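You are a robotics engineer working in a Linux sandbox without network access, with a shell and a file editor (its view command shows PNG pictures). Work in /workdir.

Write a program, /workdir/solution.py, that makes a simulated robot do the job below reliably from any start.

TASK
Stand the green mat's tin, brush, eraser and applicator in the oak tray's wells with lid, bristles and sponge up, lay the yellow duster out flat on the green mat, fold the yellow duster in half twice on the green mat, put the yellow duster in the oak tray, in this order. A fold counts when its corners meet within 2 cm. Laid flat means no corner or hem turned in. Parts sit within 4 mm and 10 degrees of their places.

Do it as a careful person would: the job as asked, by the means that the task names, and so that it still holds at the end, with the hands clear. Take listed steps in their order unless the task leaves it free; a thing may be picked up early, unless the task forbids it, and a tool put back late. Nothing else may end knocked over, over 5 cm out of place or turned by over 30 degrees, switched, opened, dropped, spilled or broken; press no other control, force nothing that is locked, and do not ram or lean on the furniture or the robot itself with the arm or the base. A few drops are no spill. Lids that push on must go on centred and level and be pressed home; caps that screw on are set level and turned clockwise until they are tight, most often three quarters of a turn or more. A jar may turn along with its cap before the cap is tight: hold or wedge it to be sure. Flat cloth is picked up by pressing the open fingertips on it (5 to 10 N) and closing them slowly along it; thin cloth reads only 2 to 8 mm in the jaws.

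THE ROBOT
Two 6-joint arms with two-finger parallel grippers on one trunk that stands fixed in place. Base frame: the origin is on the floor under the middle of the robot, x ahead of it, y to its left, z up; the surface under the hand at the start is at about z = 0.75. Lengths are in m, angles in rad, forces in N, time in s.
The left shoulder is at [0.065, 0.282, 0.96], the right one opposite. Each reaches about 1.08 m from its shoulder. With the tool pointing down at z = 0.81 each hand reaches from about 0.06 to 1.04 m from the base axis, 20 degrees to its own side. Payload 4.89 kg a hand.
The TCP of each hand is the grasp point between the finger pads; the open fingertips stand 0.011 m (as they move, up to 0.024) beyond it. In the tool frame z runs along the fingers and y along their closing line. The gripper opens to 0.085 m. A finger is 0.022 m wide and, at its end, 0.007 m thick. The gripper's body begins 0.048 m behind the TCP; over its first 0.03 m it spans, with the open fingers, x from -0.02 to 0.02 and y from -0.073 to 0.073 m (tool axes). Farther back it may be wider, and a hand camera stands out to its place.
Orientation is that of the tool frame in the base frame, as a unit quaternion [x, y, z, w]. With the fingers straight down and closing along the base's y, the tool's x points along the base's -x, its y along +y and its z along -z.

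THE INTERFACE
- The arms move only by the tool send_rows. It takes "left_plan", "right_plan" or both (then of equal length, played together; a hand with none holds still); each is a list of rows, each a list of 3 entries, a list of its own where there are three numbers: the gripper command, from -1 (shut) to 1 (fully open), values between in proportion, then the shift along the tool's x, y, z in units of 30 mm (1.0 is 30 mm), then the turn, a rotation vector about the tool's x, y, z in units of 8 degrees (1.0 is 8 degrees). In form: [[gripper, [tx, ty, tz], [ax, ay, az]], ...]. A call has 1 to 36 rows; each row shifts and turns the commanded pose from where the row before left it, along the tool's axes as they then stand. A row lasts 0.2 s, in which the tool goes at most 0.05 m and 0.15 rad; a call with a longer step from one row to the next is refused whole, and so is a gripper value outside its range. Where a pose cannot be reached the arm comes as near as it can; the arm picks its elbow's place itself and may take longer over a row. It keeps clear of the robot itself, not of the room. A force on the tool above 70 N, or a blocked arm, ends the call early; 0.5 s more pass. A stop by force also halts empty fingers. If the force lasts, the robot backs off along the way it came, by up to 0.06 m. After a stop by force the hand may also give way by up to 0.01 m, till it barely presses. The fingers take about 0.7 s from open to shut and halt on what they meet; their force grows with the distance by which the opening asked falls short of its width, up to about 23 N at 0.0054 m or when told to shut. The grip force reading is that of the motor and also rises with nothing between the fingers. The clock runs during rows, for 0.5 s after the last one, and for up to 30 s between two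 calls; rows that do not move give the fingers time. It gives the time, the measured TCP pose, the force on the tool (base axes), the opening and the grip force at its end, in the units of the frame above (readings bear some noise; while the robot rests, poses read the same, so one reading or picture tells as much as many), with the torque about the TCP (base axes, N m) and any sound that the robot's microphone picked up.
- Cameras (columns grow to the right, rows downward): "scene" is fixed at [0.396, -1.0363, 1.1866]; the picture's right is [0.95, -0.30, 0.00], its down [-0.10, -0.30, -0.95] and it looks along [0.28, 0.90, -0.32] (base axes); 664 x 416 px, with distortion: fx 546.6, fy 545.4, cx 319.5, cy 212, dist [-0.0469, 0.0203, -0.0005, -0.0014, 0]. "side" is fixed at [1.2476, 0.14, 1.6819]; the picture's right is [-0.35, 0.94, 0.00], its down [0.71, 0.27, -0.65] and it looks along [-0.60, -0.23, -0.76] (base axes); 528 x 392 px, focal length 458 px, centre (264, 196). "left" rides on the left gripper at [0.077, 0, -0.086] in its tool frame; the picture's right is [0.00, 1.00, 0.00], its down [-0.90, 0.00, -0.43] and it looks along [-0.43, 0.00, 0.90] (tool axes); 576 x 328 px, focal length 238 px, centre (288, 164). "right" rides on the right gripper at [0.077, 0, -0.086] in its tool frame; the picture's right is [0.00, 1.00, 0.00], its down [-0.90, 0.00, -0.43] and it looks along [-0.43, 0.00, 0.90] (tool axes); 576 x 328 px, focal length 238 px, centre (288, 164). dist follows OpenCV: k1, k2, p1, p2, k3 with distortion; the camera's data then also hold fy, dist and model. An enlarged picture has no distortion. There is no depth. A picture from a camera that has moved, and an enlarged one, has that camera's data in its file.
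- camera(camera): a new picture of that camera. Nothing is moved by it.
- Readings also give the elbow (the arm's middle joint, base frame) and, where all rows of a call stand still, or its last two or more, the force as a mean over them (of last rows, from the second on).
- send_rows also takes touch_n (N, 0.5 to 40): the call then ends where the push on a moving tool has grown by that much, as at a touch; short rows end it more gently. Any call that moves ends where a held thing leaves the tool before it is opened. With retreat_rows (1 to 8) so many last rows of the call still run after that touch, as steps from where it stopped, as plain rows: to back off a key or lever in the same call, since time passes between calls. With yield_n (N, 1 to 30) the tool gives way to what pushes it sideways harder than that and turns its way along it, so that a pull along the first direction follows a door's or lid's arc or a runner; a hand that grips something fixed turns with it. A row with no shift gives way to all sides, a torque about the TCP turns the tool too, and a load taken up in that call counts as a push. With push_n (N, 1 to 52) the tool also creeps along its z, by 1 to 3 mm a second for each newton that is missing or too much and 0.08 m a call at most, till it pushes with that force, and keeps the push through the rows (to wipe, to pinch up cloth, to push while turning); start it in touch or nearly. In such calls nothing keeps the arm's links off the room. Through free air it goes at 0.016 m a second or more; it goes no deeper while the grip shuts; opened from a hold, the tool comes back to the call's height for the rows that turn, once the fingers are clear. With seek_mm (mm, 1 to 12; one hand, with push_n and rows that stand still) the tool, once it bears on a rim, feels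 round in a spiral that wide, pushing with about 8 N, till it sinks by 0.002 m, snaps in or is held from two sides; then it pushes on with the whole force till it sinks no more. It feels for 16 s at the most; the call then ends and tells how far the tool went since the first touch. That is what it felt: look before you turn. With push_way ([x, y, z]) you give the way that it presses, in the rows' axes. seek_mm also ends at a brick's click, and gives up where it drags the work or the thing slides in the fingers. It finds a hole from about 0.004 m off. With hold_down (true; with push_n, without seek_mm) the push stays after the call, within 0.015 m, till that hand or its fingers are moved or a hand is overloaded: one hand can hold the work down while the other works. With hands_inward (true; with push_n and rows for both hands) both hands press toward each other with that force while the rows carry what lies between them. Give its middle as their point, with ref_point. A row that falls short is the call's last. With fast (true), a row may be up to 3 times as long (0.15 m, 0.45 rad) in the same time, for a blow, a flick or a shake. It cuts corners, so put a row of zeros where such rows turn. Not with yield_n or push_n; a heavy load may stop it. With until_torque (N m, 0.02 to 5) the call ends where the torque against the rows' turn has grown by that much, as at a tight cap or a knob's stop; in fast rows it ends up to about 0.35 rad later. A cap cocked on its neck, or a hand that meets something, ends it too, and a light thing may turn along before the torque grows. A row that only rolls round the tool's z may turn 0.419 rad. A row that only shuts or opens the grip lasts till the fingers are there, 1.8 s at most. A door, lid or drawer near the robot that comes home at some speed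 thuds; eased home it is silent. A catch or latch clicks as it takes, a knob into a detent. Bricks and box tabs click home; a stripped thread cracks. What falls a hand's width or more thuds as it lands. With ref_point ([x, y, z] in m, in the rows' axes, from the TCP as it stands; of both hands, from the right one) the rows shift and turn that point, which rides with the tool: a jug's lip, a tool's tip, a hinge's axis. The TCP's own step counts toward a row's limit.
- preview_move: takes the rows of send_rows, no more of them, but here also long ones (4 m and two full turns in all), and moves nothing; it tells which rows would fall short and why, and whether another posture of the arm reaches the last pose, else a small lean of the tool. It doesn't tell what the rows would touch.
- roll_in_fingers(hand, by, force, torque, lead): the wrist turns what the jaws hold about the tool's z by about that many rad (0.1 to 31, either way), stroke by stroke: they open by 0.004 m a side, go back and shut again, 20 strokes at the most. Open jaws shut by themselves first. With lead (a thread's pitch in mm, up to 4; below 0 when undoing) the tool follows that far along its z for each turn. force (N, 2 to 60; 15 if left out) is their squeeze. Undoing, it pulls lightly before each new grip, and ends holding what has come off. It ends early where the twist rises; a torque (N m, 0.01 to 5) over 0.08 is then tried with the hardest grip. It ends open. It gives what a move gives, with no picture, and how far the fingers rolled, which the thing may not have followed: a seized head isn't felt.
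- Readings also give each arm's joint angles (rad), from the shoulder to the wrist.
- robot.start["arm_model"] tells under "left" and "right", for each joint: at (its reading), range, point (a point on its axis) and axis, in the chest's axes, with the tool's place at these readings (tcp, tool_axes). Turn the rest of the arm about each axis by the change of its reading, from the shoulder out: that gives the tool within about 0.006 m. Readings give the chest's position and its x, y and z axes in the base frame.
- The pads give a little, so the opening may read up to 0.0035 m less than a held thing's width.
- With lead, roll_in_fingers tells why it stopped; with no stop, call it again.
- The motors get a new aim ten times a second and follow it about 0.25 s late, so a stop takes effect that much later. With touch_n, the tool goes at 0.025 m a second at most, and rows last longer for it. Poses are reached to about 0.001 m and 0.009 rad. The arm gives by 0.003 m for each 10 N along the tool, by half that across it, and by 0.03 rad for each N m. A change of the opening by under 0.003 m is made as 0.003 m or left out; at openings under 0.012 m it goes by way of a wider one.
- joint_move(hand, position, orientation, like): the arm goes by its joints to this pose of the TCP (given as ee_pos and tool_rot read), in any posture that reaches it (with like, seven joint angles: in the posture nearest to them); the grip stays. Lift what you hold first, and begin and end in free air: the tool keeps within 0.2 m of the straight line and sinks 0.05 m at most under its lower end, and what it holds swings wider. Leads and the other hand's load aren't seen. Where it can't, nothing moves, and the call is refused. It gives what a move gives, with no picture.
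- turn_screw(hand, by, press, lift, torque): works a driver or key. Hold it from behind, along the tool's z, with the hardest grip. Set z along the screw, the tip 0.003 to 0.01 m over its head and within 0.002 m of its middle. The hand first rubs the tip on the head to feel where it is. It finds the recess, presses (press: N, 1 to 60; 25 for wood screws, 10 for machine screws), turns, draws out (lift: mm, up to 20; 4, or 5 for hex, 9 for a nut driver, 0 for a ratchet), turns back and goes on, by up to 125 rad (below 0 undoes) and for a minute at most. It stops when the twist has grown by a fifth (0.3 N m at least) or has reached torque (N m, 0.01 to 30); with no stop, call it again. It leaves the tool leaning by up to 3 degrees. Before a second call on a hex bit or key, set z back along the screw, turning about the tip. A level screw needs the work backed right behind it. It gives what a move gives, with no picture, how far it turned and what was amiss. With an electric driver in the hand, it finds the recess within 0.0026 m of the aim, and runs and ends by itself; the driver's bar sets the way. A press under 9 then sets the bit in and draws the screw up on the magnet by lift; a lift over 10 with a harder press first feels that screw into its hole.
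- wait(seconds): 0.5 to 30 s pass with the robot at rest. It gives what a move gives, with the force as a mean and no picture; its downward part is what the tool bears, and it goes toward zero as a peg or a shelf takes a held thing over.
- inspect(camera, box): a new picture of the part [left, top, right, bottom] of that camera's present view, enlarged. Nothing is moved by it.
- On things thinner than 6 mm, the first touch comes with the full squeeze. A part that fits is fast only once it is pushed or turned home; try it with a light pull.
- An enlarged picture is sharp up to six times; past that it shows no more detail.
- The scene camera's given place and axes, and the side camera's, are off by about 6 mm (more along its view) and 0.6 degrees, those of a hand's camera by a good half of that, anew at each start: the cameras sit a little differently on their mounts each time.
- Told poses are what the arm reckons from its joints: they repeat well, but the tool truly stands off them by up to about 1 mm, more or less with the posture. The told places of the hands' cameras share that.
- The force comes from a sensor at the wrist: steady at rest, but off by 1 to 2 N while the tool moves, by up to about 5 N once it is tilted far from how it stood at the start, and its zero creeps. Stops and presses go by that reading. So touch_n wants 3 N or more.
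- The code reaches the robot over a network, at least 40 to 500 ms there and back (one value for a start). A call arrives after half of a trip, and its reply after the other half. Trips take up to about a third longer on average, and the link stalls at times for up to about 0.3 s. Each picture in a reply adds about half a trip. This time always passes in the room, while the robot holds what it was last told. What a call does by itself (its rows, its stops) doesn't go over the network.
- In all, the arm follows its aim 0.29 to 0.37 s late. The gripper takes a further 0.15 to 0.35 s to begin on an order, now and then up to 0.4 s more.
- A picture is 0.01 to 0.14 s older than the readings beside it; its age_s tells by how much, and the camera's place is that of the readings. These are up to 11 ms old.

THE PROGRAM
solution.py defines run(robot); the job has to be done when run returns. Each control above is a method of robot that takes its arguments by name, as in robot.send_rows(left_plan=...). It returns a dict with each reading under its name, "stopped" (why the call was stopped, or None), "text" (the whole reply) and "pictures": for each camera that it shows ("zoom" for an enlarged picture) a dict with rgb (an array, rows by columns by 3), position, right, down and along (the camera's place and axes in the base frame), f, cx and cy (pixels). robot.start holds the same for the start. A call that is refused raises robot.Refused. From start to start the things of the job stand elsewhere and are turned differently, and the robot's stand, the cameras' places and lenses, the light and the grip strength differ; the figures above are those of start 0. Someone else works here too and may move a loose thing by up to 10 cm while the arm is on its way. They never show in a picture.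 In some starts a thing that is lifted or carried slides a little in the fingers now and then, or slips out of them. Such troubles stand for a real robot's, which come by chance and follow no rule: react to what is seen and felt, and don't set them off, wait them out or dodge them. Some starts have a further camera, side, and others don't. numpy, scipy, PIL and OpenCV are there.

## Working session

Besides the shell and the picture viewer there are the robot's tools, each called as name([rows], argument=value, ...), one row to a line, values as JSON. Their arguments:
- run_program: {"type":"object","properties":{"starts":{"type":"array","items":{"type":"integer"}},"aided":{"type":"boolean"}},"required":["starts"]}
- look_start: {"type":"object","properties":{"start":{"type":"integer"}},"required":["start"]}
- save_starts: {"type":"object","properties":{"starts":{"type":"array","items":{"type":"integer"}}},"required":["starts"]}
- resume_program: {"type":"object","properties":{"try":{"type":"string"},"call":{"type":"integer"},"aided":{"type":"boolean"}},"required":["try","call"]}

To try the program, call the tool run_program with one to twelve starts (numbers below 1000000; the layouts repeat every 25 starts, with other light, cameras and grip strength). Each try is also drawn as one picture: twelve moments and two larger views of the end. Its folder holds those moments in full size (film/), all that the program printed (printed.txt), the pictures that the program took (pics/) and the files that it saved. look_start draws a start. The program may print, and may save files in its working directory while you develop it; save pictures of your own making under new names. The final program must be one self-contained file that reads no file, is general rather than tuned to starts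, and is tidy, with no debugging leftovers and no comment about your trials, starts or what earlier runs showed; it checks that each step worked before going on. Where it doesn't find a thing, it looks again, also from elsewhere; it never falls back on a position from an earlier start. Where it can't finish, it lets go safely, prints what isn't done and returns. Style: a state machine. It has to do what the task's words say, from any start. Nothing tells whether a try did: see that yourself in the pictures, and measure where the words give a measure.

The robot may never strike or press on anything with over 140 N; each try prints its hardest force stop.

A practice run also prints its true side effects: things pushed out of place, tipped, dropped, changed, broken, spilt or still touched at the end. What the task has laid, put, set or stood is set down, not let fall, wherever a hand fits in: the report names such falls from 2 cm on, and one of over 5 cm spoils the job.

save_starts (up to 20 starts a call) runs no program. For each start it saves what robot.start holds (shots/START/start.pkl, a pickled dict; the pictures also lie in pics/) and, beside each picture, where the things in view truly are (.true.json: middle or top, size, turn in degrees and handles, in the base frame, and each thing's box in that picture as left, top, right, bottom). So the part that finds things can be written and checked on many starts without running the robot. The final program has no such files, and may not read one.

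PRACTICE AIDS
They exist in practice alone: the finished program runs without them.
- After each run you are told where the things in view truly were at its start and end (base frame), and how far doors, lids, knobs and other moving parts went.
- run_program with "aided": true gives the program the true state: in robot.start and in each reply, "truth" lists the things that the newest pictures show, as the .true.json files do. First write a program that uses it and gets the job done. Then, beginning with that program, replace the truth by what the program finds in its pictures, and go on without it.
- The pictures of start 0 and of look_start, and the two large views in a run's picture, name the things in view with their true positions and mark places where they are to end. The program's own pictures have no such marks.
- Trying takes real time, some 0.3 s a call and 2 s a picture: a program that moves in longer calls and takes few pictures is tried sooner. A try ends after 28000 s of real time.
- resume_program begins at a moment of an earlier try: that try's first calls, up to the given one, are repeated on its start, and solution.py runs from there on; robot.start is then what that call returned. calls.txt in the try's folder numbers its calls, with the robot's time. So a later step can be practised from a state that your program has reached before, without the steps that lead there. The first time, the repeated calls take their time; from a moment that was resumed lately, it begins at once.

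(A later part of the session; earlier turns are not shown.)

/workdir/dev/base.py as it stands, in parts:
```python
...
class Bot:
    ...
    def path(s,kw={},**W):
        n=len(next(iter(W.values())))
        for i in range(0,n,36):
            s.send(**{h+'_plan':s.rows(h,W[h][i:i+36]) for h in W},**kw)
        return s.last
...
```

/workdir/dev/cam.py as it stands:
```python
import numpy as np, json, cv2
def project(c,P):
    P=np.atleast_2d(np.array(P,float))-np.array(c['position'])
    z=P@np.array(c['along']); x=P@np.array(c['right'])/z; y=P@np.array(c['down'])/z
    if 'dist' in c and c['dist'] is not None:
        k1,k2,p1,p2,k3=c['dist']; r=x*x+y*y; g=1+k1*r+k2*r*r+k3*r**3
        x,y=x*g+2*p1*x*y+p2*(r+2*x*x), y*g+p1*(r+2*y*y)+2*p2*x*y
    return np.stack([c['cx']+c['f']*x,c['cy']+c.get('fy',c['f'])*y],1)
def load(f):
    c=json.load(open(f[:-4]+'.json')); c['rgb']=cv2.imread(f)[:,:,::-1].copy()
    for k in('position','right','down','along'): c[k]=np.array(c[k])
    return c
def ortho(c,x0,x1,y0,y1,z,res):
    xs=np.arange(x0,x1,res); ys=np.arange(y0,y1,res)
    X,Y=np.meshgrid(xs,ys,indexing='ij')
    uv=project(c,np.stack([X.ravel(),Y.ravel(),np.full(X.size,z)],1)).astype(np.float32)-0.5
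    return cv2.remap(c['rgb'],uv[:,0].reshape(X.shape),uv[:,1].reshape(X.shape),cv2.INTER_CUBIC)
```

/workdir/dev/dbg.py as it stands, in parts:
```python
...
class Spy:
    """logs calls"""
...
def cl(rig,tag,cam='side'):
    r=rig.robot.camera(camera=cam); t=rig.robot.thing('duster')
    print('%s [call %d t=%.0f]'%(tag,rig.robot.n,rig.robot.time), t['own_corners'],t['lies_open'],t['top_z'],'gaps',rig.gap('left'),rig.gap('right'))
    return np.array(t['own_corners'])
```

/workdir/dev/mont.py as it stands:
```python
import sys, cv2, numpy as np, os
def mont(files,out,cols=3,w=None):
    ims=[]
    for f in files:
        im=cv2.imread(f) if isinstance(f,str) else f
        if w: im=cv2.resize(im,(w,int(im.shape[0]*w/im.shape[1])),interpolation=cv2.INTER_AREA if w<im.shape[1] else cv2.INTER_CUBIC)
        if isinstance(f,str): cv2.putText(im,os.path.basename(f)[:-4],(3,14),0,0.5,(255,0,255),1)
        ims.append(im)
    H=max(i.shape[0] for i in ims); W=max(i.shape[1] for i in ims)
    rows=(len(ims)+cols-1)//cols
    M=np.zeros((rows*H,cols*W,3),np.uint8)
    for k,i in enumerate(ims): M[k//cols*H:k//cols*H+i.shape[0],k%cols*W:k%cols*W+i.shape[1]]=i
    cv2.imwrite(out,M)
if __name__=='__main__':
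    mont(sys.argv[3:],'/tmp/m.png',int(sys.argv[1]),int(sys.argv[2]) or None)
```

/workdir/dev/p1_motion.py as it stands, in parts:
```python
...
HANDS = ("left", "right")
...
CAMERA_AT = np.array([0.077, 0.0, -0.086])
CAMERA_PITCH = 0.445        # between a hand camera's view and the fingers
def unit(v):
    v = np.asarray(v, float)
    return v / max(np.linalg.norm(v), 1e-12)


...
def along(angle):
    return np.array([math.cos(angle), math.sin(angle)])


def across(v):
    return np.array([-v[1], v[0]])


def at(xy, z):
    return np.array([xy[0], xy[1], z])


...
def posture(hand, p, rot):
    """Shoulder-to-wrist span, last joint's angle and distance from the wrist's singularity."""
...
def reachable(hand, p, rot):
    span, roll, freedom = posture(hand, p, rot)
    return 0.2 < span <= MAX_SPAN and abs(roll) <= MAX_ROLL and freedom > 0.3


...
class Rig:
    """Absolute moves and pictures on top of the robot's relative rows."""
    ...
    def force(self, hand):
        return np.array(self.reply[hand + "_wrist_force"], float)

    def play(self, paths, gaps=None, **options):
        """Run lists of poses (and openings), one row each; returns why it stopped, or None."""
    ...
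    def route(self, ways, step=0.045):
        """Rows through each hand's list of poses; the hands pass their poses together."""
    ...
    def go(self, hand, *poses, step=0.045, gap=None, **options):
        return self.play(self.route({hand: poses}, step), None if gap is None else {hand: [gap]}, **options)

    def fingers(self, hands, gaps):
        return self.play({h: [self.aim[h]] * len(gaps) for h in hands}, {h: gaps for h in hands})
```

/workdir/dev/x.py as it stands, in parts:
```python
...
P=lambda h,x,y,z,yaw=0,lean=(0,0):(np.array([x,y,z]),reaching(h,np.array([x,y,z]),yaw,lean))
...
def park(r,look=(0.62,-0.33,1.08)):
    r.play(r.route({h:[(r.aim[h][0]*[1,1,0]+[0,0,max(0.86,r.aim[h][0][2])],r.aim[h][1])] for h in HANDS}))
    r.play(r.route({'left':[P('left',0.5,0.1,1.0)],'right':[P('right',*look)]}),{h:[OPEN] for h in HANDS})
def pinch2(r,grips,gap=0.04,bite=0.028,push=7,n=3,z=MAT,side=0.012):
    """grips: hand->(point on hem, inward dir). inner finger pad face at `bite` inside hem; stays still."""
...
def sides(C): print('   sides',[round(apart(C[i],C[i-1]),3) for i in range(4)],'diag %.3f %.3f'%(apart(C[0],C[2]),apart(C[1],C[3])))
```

View /tmp/m.png

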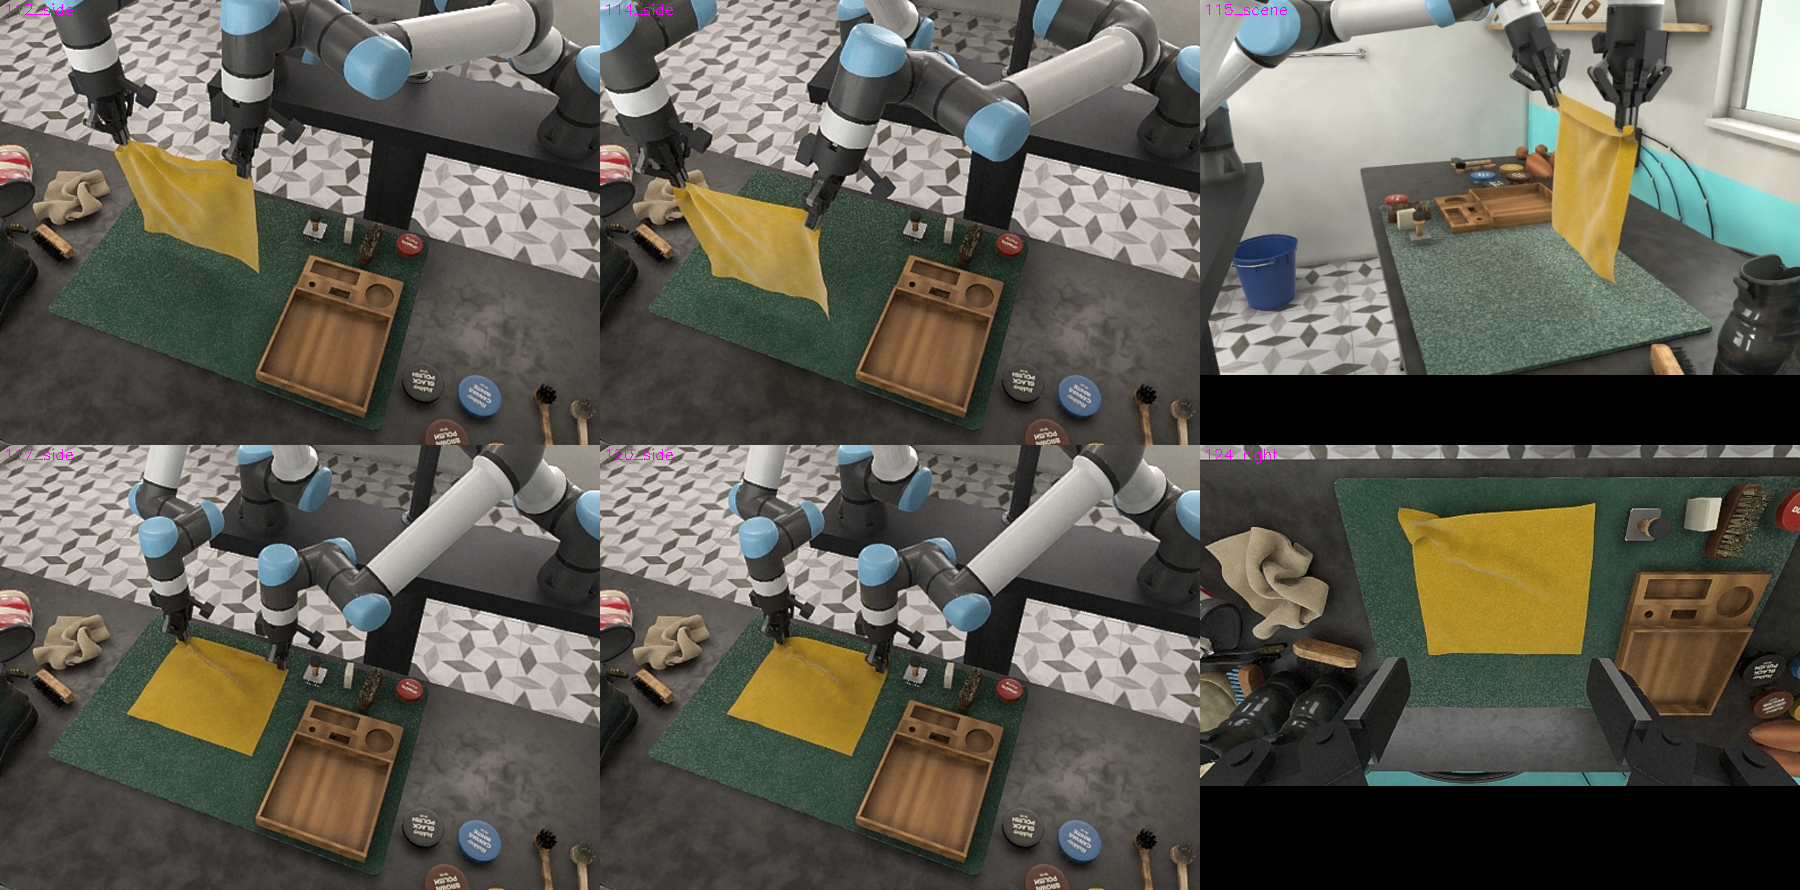

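```bash
cd /workdir; python3 - <<'E'
import sys; sys.path.insert(0,'dev')
from cam import *; from mont import mont
ims=[]
for f,C in [('runs/009_start0/pics/083_right.png',[[0.822, -0.182, 0.76], [0.528, -0.188, 0.76], [0.789, -0.217, 0.76], [0.809, -0.475, 0.76]]),('runs/011_start0/pics/098_right.png',[[0.493, -0.503, 0.778], [0.519, -0.235, 0.76], [0.777, -0.227, 0.76], [0.75, -0.504, 0.761]]),('runs/012_start0/pics/124_right.png',[[0.518, -0.446, 0.769], [0.537, -0.163, 0.76], [0.779, -0.146, 0.76], [0.778, -0.439, 0.762]])]:
    c=load(f); res=0.0007
    im=ortho(c,0.46,0.86,-0.54,-0.11,0.76,res)
    g=cv2.GaussianBlur(im[:,:,0].astype(float),(0,0),1.5); m=np.median(g[im[:,:,0]>130])
    im=cv2.cvtColor(np.clip((g-m)*5+128,0,255).astype(np.uint8),cv2.COLOR_GRAY2BGR)
    for k,p in enumerate(C):
        q=(int((p[1]+0.54)/res),int((p[0]-0.46)/res)); cv2.circle(im,q,4,(0,0,255),1); cv2.putText(im,str(k),(q[0]+5,q[1]),0,0.5,(0,255,255),1)
    ims.append(im)
mont(ims,'/tmp/m.png',3)
E
```

```text
(no output)
```

View /tmp/m.png

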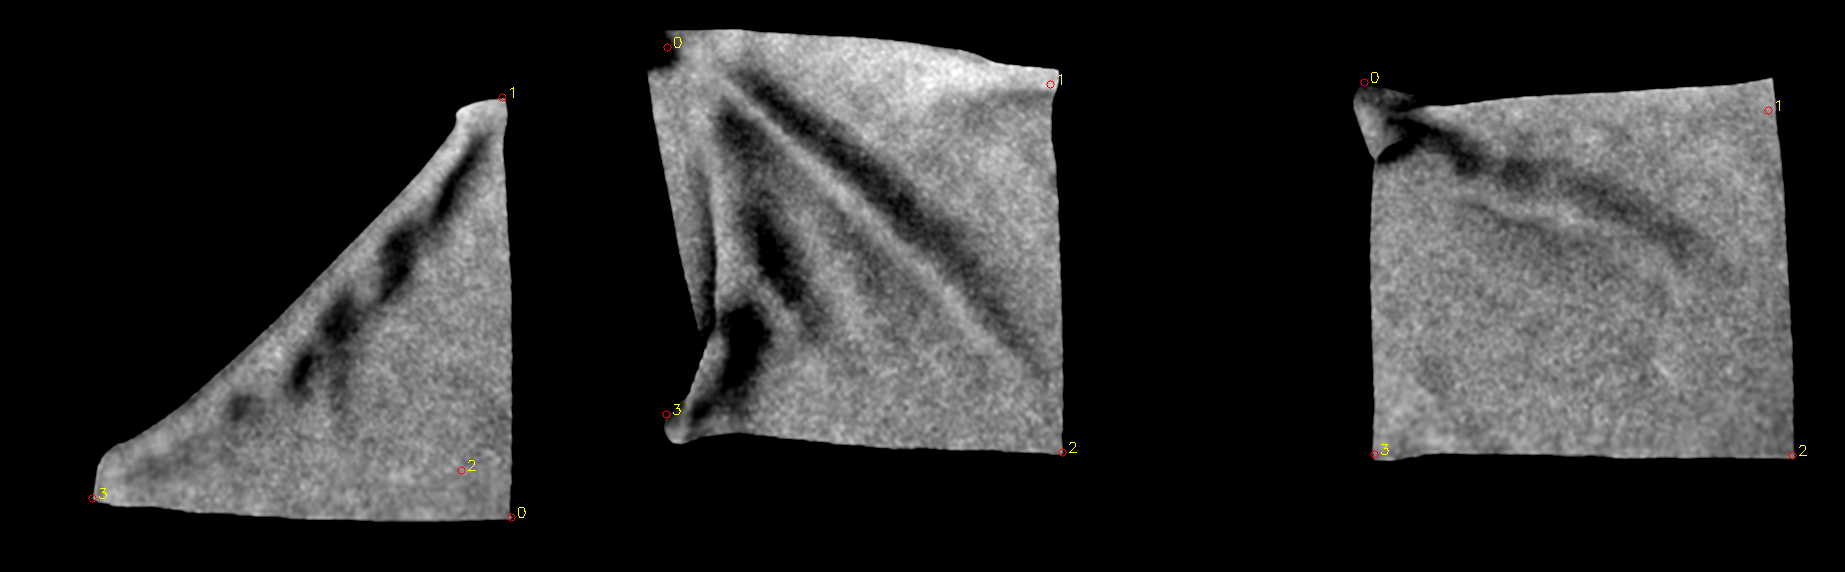

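```bash
cd /workdir; cat > solution.py <<'E'
import sys
sys.path.insert(0,'/workdir/dev')
from x import *
def aimcam(h,target,dist,az,el):
    """camera looks at target from direction: heading az, elevation el below horizontal"""
    a=at(along(az)*math.cos(el),-math.sin(el)); right=at(across(along(az)),0)*-1
    # camera up-side
    for sgn in (1,-1):
        y=right*sgn; dn=np.cross(a,y)
        z=a*math.cos(CAMERA_PITCH)-dn*math.sin(CAMERA_PITCH); x=np.cross(y,z); R=np.column_stack([x,y,z])
        p=np.array(target)-a*dist-R@CAMERA_AT
        print(sgn,p,R[:,2],posture(h,p,R))
        if reachable(h,p,R): return p,R
def run(robot):
    robot=Spy(robot); r=Rig(robot)
    C=cl(r,'flat','right')
    r.go('right',aimcam('right',[0.52,-0.44,0.765],0.28,0.0,0.8)); robot.inspect(camera='right',box=[238,136,338,192])
    r.go('right',aimcam('right',[0.52,-0.44,0.765],0.28,0.9,0.8)); robot.inspect(camera='right',box=[238,136,338,192])
    r.go('right',aimcam('right',[0.52,-0.17,0.765],0.28,0.9,0.8)); robot.inspect(camera='right',box=[238,136,338,192])
    r.go('left',aimcam('left',[0.52,-0.17,0.765],0.45,-1.3,0.65)); robot.inspect(camera='left',box=[238,136,338,192])
    robot.inspect(camera='scene',box=[220,270,330,340])
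    robot.inspect(camera='scene',box=[220,240,500,400])
E
```

```text
(no output)
```

resume_program(try="012_start0", call=98, aided=true)

```text
start 0: the program ran to its end; ended at 164 s after 11 calls; force stops 0; side effects: none; picture: runs/013_start0/film.png
truly, at the start (base frame, m): red dubbin tin middle [0.521, 0.118, 0.773], turned 77.0 degrees; goat-hair buffing brush middle [0.54, 0.037, 0.779], turned -4.0 degrees; sponge-tipped applicator middle [0.542, -0.092, 0.794], turned -90.0 degrees; suede eraser middle [0.527, -0.018, 0.781], turned 10.0 degrees; yellow duster middle [0.605, 0.263, 0.768], its own corners [[0.503, 0.282, 0.759], [0.525, 0.203, 0.759], [0.692, 0.275, 0.751], [0.612, 0.379, 0.751]], 28% lying open; green mat top [0.7, -0.31, 0.759], turned 180.0 degrees; oak tray top [0.808, 0.025, 0.765], turned 180.0 degrees; green mat middle [0.7, -0.19, 0.754], turned -90.0 degrees; steel applicator holder middle [0.542, -0.092, 0.766], turned -90.0 degrees; canvas white lid middle [0.8, 0.31, 0.764], turned -105.0 degrees; canvas white tin middle [0.8, 0.31, 0.758], turned -105.0 degrees; oak valet tray middle [0.762, 0.025, 0.774], turned -90.0 degrees; black polish lid middle [0.81, 0.21, 0.764], turned -80.0 degrees; black polish dauber middle [0.812, 0.43, 0.764], turned 10.0 degrees; black polish tin middle [0.81, 0.21, 0.758], turned -80.0 degrees; white-bristled dauber middle [0.813, 0.49, 0.764], turned 5.0 degrees
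truly, at the end (base frame, m): red dubbin tin middle [0.521, 0.118, 0.773], turned 77.0 degrees; goat-hair buffing brush middle [0.54, 0.037, 0.779], turned -4.0 degrees; sponge-tipped applicator middle [0.542, -0.092, 0.794], turned -90.0 degrees; suede eraser middle [0.527, -0.018, 0.781], turned 10.0 degrees; yellow duster middle [0.636, -0.299, 0.762], its own corners [[0.518, -0.446, 0.769], [0.537, -0.163, 0.76], [0.779, -0.146, 0.76], [0.778, -0.439, 0.762]], 86% lying open; green mat top [0.7, -0.31, 0.759], turned 180.0 degrees; oak tray top [0.808, 0.025, 0.765], turned 180.0 degrees; steel applicator holder middle [0.542, -0.092, 0.766], turned -90.0 degrees; green mat middle [0.7, -0.19, 0.754], turned -90.0 degrees; oak valet tray middle [0.762, 0.025, 0.774], turned -90.0 degrees; black polish lid middle [0.81, 0.21, 0.764], turned -80.0 degrees
flat [call 1 t=148] [[0.518, -0.446, 0.769], [0.537, -0.163, 0.76], [0.779, -0.146, 0.76], [0.778, -0.439, 0.762]] 0.86 0.781 gaps 0.0848 0.0852
1 [ 0.37879526 -0.44        0.86376815] [ 0.93764649  0.         -0.34759037] (0.09455680324051263, 1.0113288835813818, np.float64(0.40073473159225154))
-1 [ 0.42539707 -0.44        0.90902851] [ 0.32006332  0.         -0.94739615] (0.21943265564930967, -0.5283068305550405, np.float64(0.985808092559683))
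1 [ 0.43222573 -0.55060947  0.86376815] [ 0.5828504   0.73448373 -0.34759037] (0.3154189223897889, 0.45997766377637767, np.float64(0.6409647449723922))
1 [ 0.43222573 -0.28060947  0.86376815] [ 0.5828504   0.73448373 -0.34759037] (0.09692165044399285, 1.2834852441242683, np.float64(0.36055059452822846))
-1 [ 0.46119388 -0.24410502  0.90902851] [ 0.19895455  0.25071421 -0.94739615] (0.29483300337803636, -0.9279633323420312, np.float64(0.9653310768048059))
1 [0.44250208 0.10915546 0.94443941] [ 0.26189767 -0.94338223 -0.20356716] (0.21221597616547597, -2.0495654948882054, np.float64(0.2280855958761161))
-1 [0.45301876 0.07127327 0.99615563] [ 0.12252689 -0.44135443 -0.88892825] (0.3904929646526357, 0.971020717776635, np.float64(0.9202170036403233))
```

```bash
cd /workdir; python3 dev/mont.py 3 576 $(ls runs/013_start0/pics/*.png | tail -n 6 )
```

```text
(no output)
```

View /tmp/m.png

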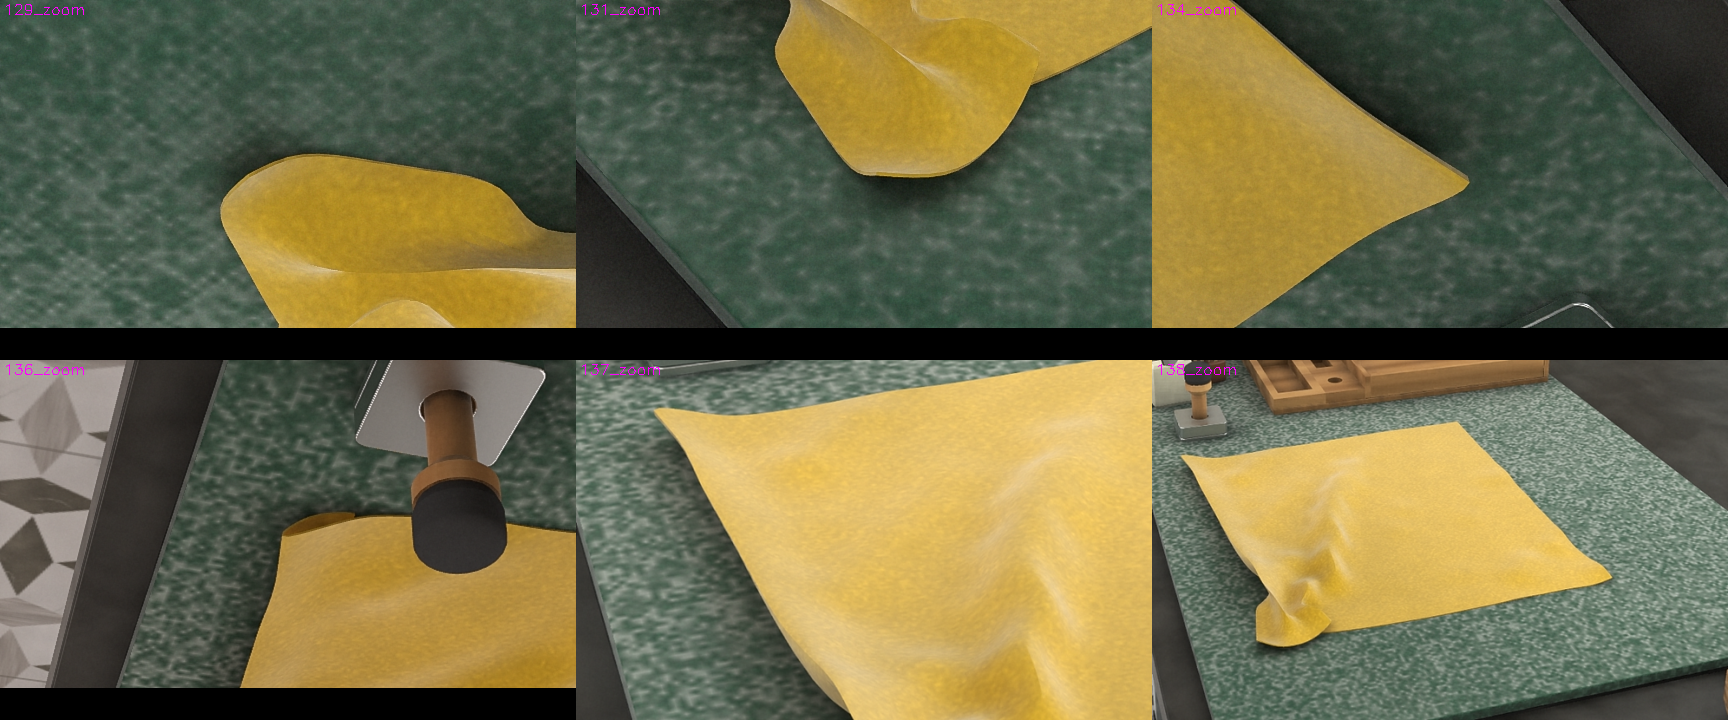

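```bash
cd /workdir
cat >> dev/x.py <<'E'
def aimcam(h,target,dist,az,el):
    a=at(along(az)*math.cos(el),-math.sin(el)); right=at(across(along(az)),0)*-1
    for sgn in (-1,1):
        y=right*sgn; dn=np.cross(a,y)
        z=a*math.cos(CAMERA_PITCH)-dn*math.sin(CAMERA_PITCH); x=np.cross(y,z); R=np.column_stack([x,y,z])
        p=np.array(target)-a*dist-R@CAMERA_AT
        if reachable(h,p,R): return p,R
E
cat > solution.py <<'E'
import sys
sys.path.insert(0,'/workdir/dev')
from x import *
def run(robot):
    robot=Spy(robot); r=Rig(robot)
    C=cl(r,'flat','right')[:,:2]
    e=unit(C[3]-C[2]); d=across(e); d*=np.sign(d@(C[1]-C[2]))
    S,Y=pinch2(r,{'left':(C[2]+e*0.012,d),'right':(C[3]-e*0.012,d)},n=10,gap=0.034,bite=0.024); cl(r,'pinched','left'); cl(r,'pinched','right')
    def both(cs,half,lean=0):
        return {'left':[P('left',x,-0.30+half,z,-math.pi/2,(lean,0)) for x,z in cs],'right':[P('right',x,-0.30-half,z,np.sign(Y['right'])*math.pi/2,(lean,0)) for x,z in cs]}
    print(Y)
    r.play(r.route(both([(0.72,0.9),(0.70,1.09)],0.132),0.035)); C=cl(r,'hang'); sides(C); robot.inspect(camera='scene',box=[270,60,470,300])
    r.play(r.route(both([(0.82,1.09)],0.134),0.02)); C=cl(r,'hang'); sides(C); print(r.force('left'),r.force('right'))
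    r.play(r.route(both([(0.81,1.045)],0.134),0.015))
    r.play(r.route(both([(0.60,0.83),(0.54,0.79)],0.134,0.45),0.015)); C=cl(r,'laid'); sides(C); robot.inspect(camera='scene',box=[200,220,400,400])
    r.fingers(HANDS,[0.02]); cl(r,'open'); robot.inspect(camera='scene',box=[200,220,400,400])
    r.play(r.route(both([(0.49,0.81)],0.135,0.45),0.015))
    park(r,(0.58,-0.30,1.08)); C=cl(r,'flat','right'); sides(C); robot.inspect(camera='scene',box=[220,240,500,400])
E
```

```text
(no output)
```

resume_program(try="012_start0", call=98, aided=true)

```text
start 0: the program ran to its end; ended at 183 s after 26 calls; force stops 0; side effects: none; picture: runs/014_start0/film.png
truly, at the start (base frame, m): red dubbin tin middle [0.521, 0.118, 0.773], turned 77.0 degrees; goat-hair buffing brush middle [0.54, 0.037, 0.779], turned -4.0 degrees; sponge-tipped applicator middle [0.542, -0.092, 0.794], turned -90.0 degrees; suede eraser middle [0.527, -0.018, 0.781], turned 10.0 degrees; yellow duster middle [0.605, 0.263, 0.768], its own corners [[0.503, 0.282, 0.759], [0.525, 0.203, 0.759], [0.692, 0.275, 0.751], [0.612, 0.379, 0.751]], 28% lying open; green mat top [0.7, -0.31, 0.759], turned 180.0 degrees; oak tray top [0.808, 0.025, 0.765], turned 180.0 degrees; green mat middle [0.7, -0.19, 0.754], turned -90.0 degrees; steel applicator holder middle [0.542, -0.092, 0.766], turned -90.0 degrees; canvas white lid middle [0.8, 0.31, 0.764], turned -105.0 degrees; canvas white tin middle [0.8, 0.31, 0.758], turned -105.0 degrees; oak valet tray middle [0.762, 0.025, 0.774], turned -90.0 degrees; black polish lid middle [0.81, 0.21, 0.764], turned -80.0 degrees; black polish dauber middle [0.812, 0.43, 0.764], turned 10.0 degrees; black polish tin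 middle [0.81, 0.21, 0.758], turned -80.0 degrees; white-bristled dauber middle [0.813, 0.49, 0.764], turned 5.0 degrees
truly, at the end (base frame, m): red dubbin tin middle [0.521, 0.118, 0.773], turned 77.0 degrees; goat-hair buffing brush middle [0.54, 0.037, 0.779], turned -4.0 degrees; sponge-tipped applicator middle [0.542, -0.092, 0.794], turned -90.0 degrees; suede eraser middle [0.527, -0.018, 0.781], turned 10.0 degrees; yellow duster middle [0.704, -0.424, 0.77], its own corners [[0.752, -0.545, 0.777], [0.638, -0.341, 0.76], [0.702, -0.469, 0.763], [0.534, -0.435, 0.763]], 39% lying open; green mat top [0.7, -0.31, 0.759], turned 180.0 degrees; oak tray top [0.808, 0.025, 0.765], turned 180.0 degrees; steel applicator holder middle [0.542, -0.092, 0.766], turned -90.0 degrees; oak valet tray middle [0.762, 0.025, 0.774], turned -90.0 degrees; green mat middle [0.7, -0.19, 0.754], turned -90.0 degrees; black polish lid middle [0.81, 0.21, 0.764], turned -80.0 degrees; black polish tin middle [0.81, 0.21, 0.758], turned -80.0 degrees; canvas white lid middle [0.8, 0.31, 0.764], turned -105.0 degrees; canvas white tin middle [0.8, 0.31, 0.758], turned -105.0 degrees
flat [call 1 t=148] [[0.518, -0.446, 0.769], [0.537, -0.163, 0.76], [0.779, -0.146, 0.76], [0.778, -0.439, 0.762]] 0.86 0.781 gaps 0.0848 0.0852
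pinch left [ 3.5 -0.2  7.2] [ 0.7548 -0.159   0.7842] [ 0.75495918 -0.15791802] 0.0
pinch right [5.5 0.6 8.3] [ 0.7551 -0.4257  0.7841] [ 0.7540411  -0.42691816] 0.0044
pinched [call 8 t=162] [[0.514, -0.444, 0.77], [0.536, -0.163, 0.759], [0.779, -0.146, 0.76], [0.755, -0.428, 0.772]] 0.84 0.783 gaps 0.0 0.0044
pinched [call 9 t=162] [[0.514, -0.444, 0.77], [0.536, -0.163, 0.759], [0.779, -0.146, 0.76], [0.754, -0.428, 0.772]] 0.84 0.783 gaps 0.0 0.0044
{'left': -1.5742092828264345, 'right': -1.5742092828264345}
hang [call 11 t=165] [[0.75, -0.495, 0.796], [0.581, -0.28, 0.76], [0.721, -0.473, 0.805], [0.699, -0.435, 1.075]] 0.19 1.075 gaps 0.0 0.0016
   sides [0.29, 0.276, 0.243, 0.274] diag 0.037 0.370
hang [call 14 t=167] [[0.87, -0.461, 0.791], [0.635, -0.34, 0.76], [0.888, -0.413, 0.802], [0.819, -0.437, 1.075]] 0.24 1.075 gaps 0.0 0.0016
   sides [0.29, 0.266, 0.267, 0.283] diag 0.052 0.377
[1.6 0.1 0.1] [ 0.  -0.4 -0.6]
laid [call 17 t=175] [[0.75, -0.545, 0.774], [0.638, -0.341, 0.76], [0.7, -0.466, 0.771], [0.544, -0.437, 0.777]] 0.39 0.804 gaps 0.0 0.0016
   sides [0.233, 0.233, 0.14, 0.159] diag 0.094 0.135
open [call 20 t=177] [[0.752, -0.545, 0.777], [0.638, -0.341, 0.76], [0.702, -0.469, 0.763], [0.536, -0.437, 0.772]] 0.39 0.803 gaps 0.02 0.0196
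flat [call 25 t=183] [[0.752, -0.545, 0.777], [0.638, -0.341, 0.76], [0.702, -0.469, 0.763], [0.534, -0.435, 0.763]] 0.39 0.803 gaps 0.0852 0.0848
   sides [0.245, 0.234, 0.143, 0.171] diag 0.092 0.140
```

```bash
cd /workdir; python3 dev/mont.py 3 576 $(ls runs/014_start0/pics/*.png | grep -v side | tail -n 7 )
```

```text
(no output)
```

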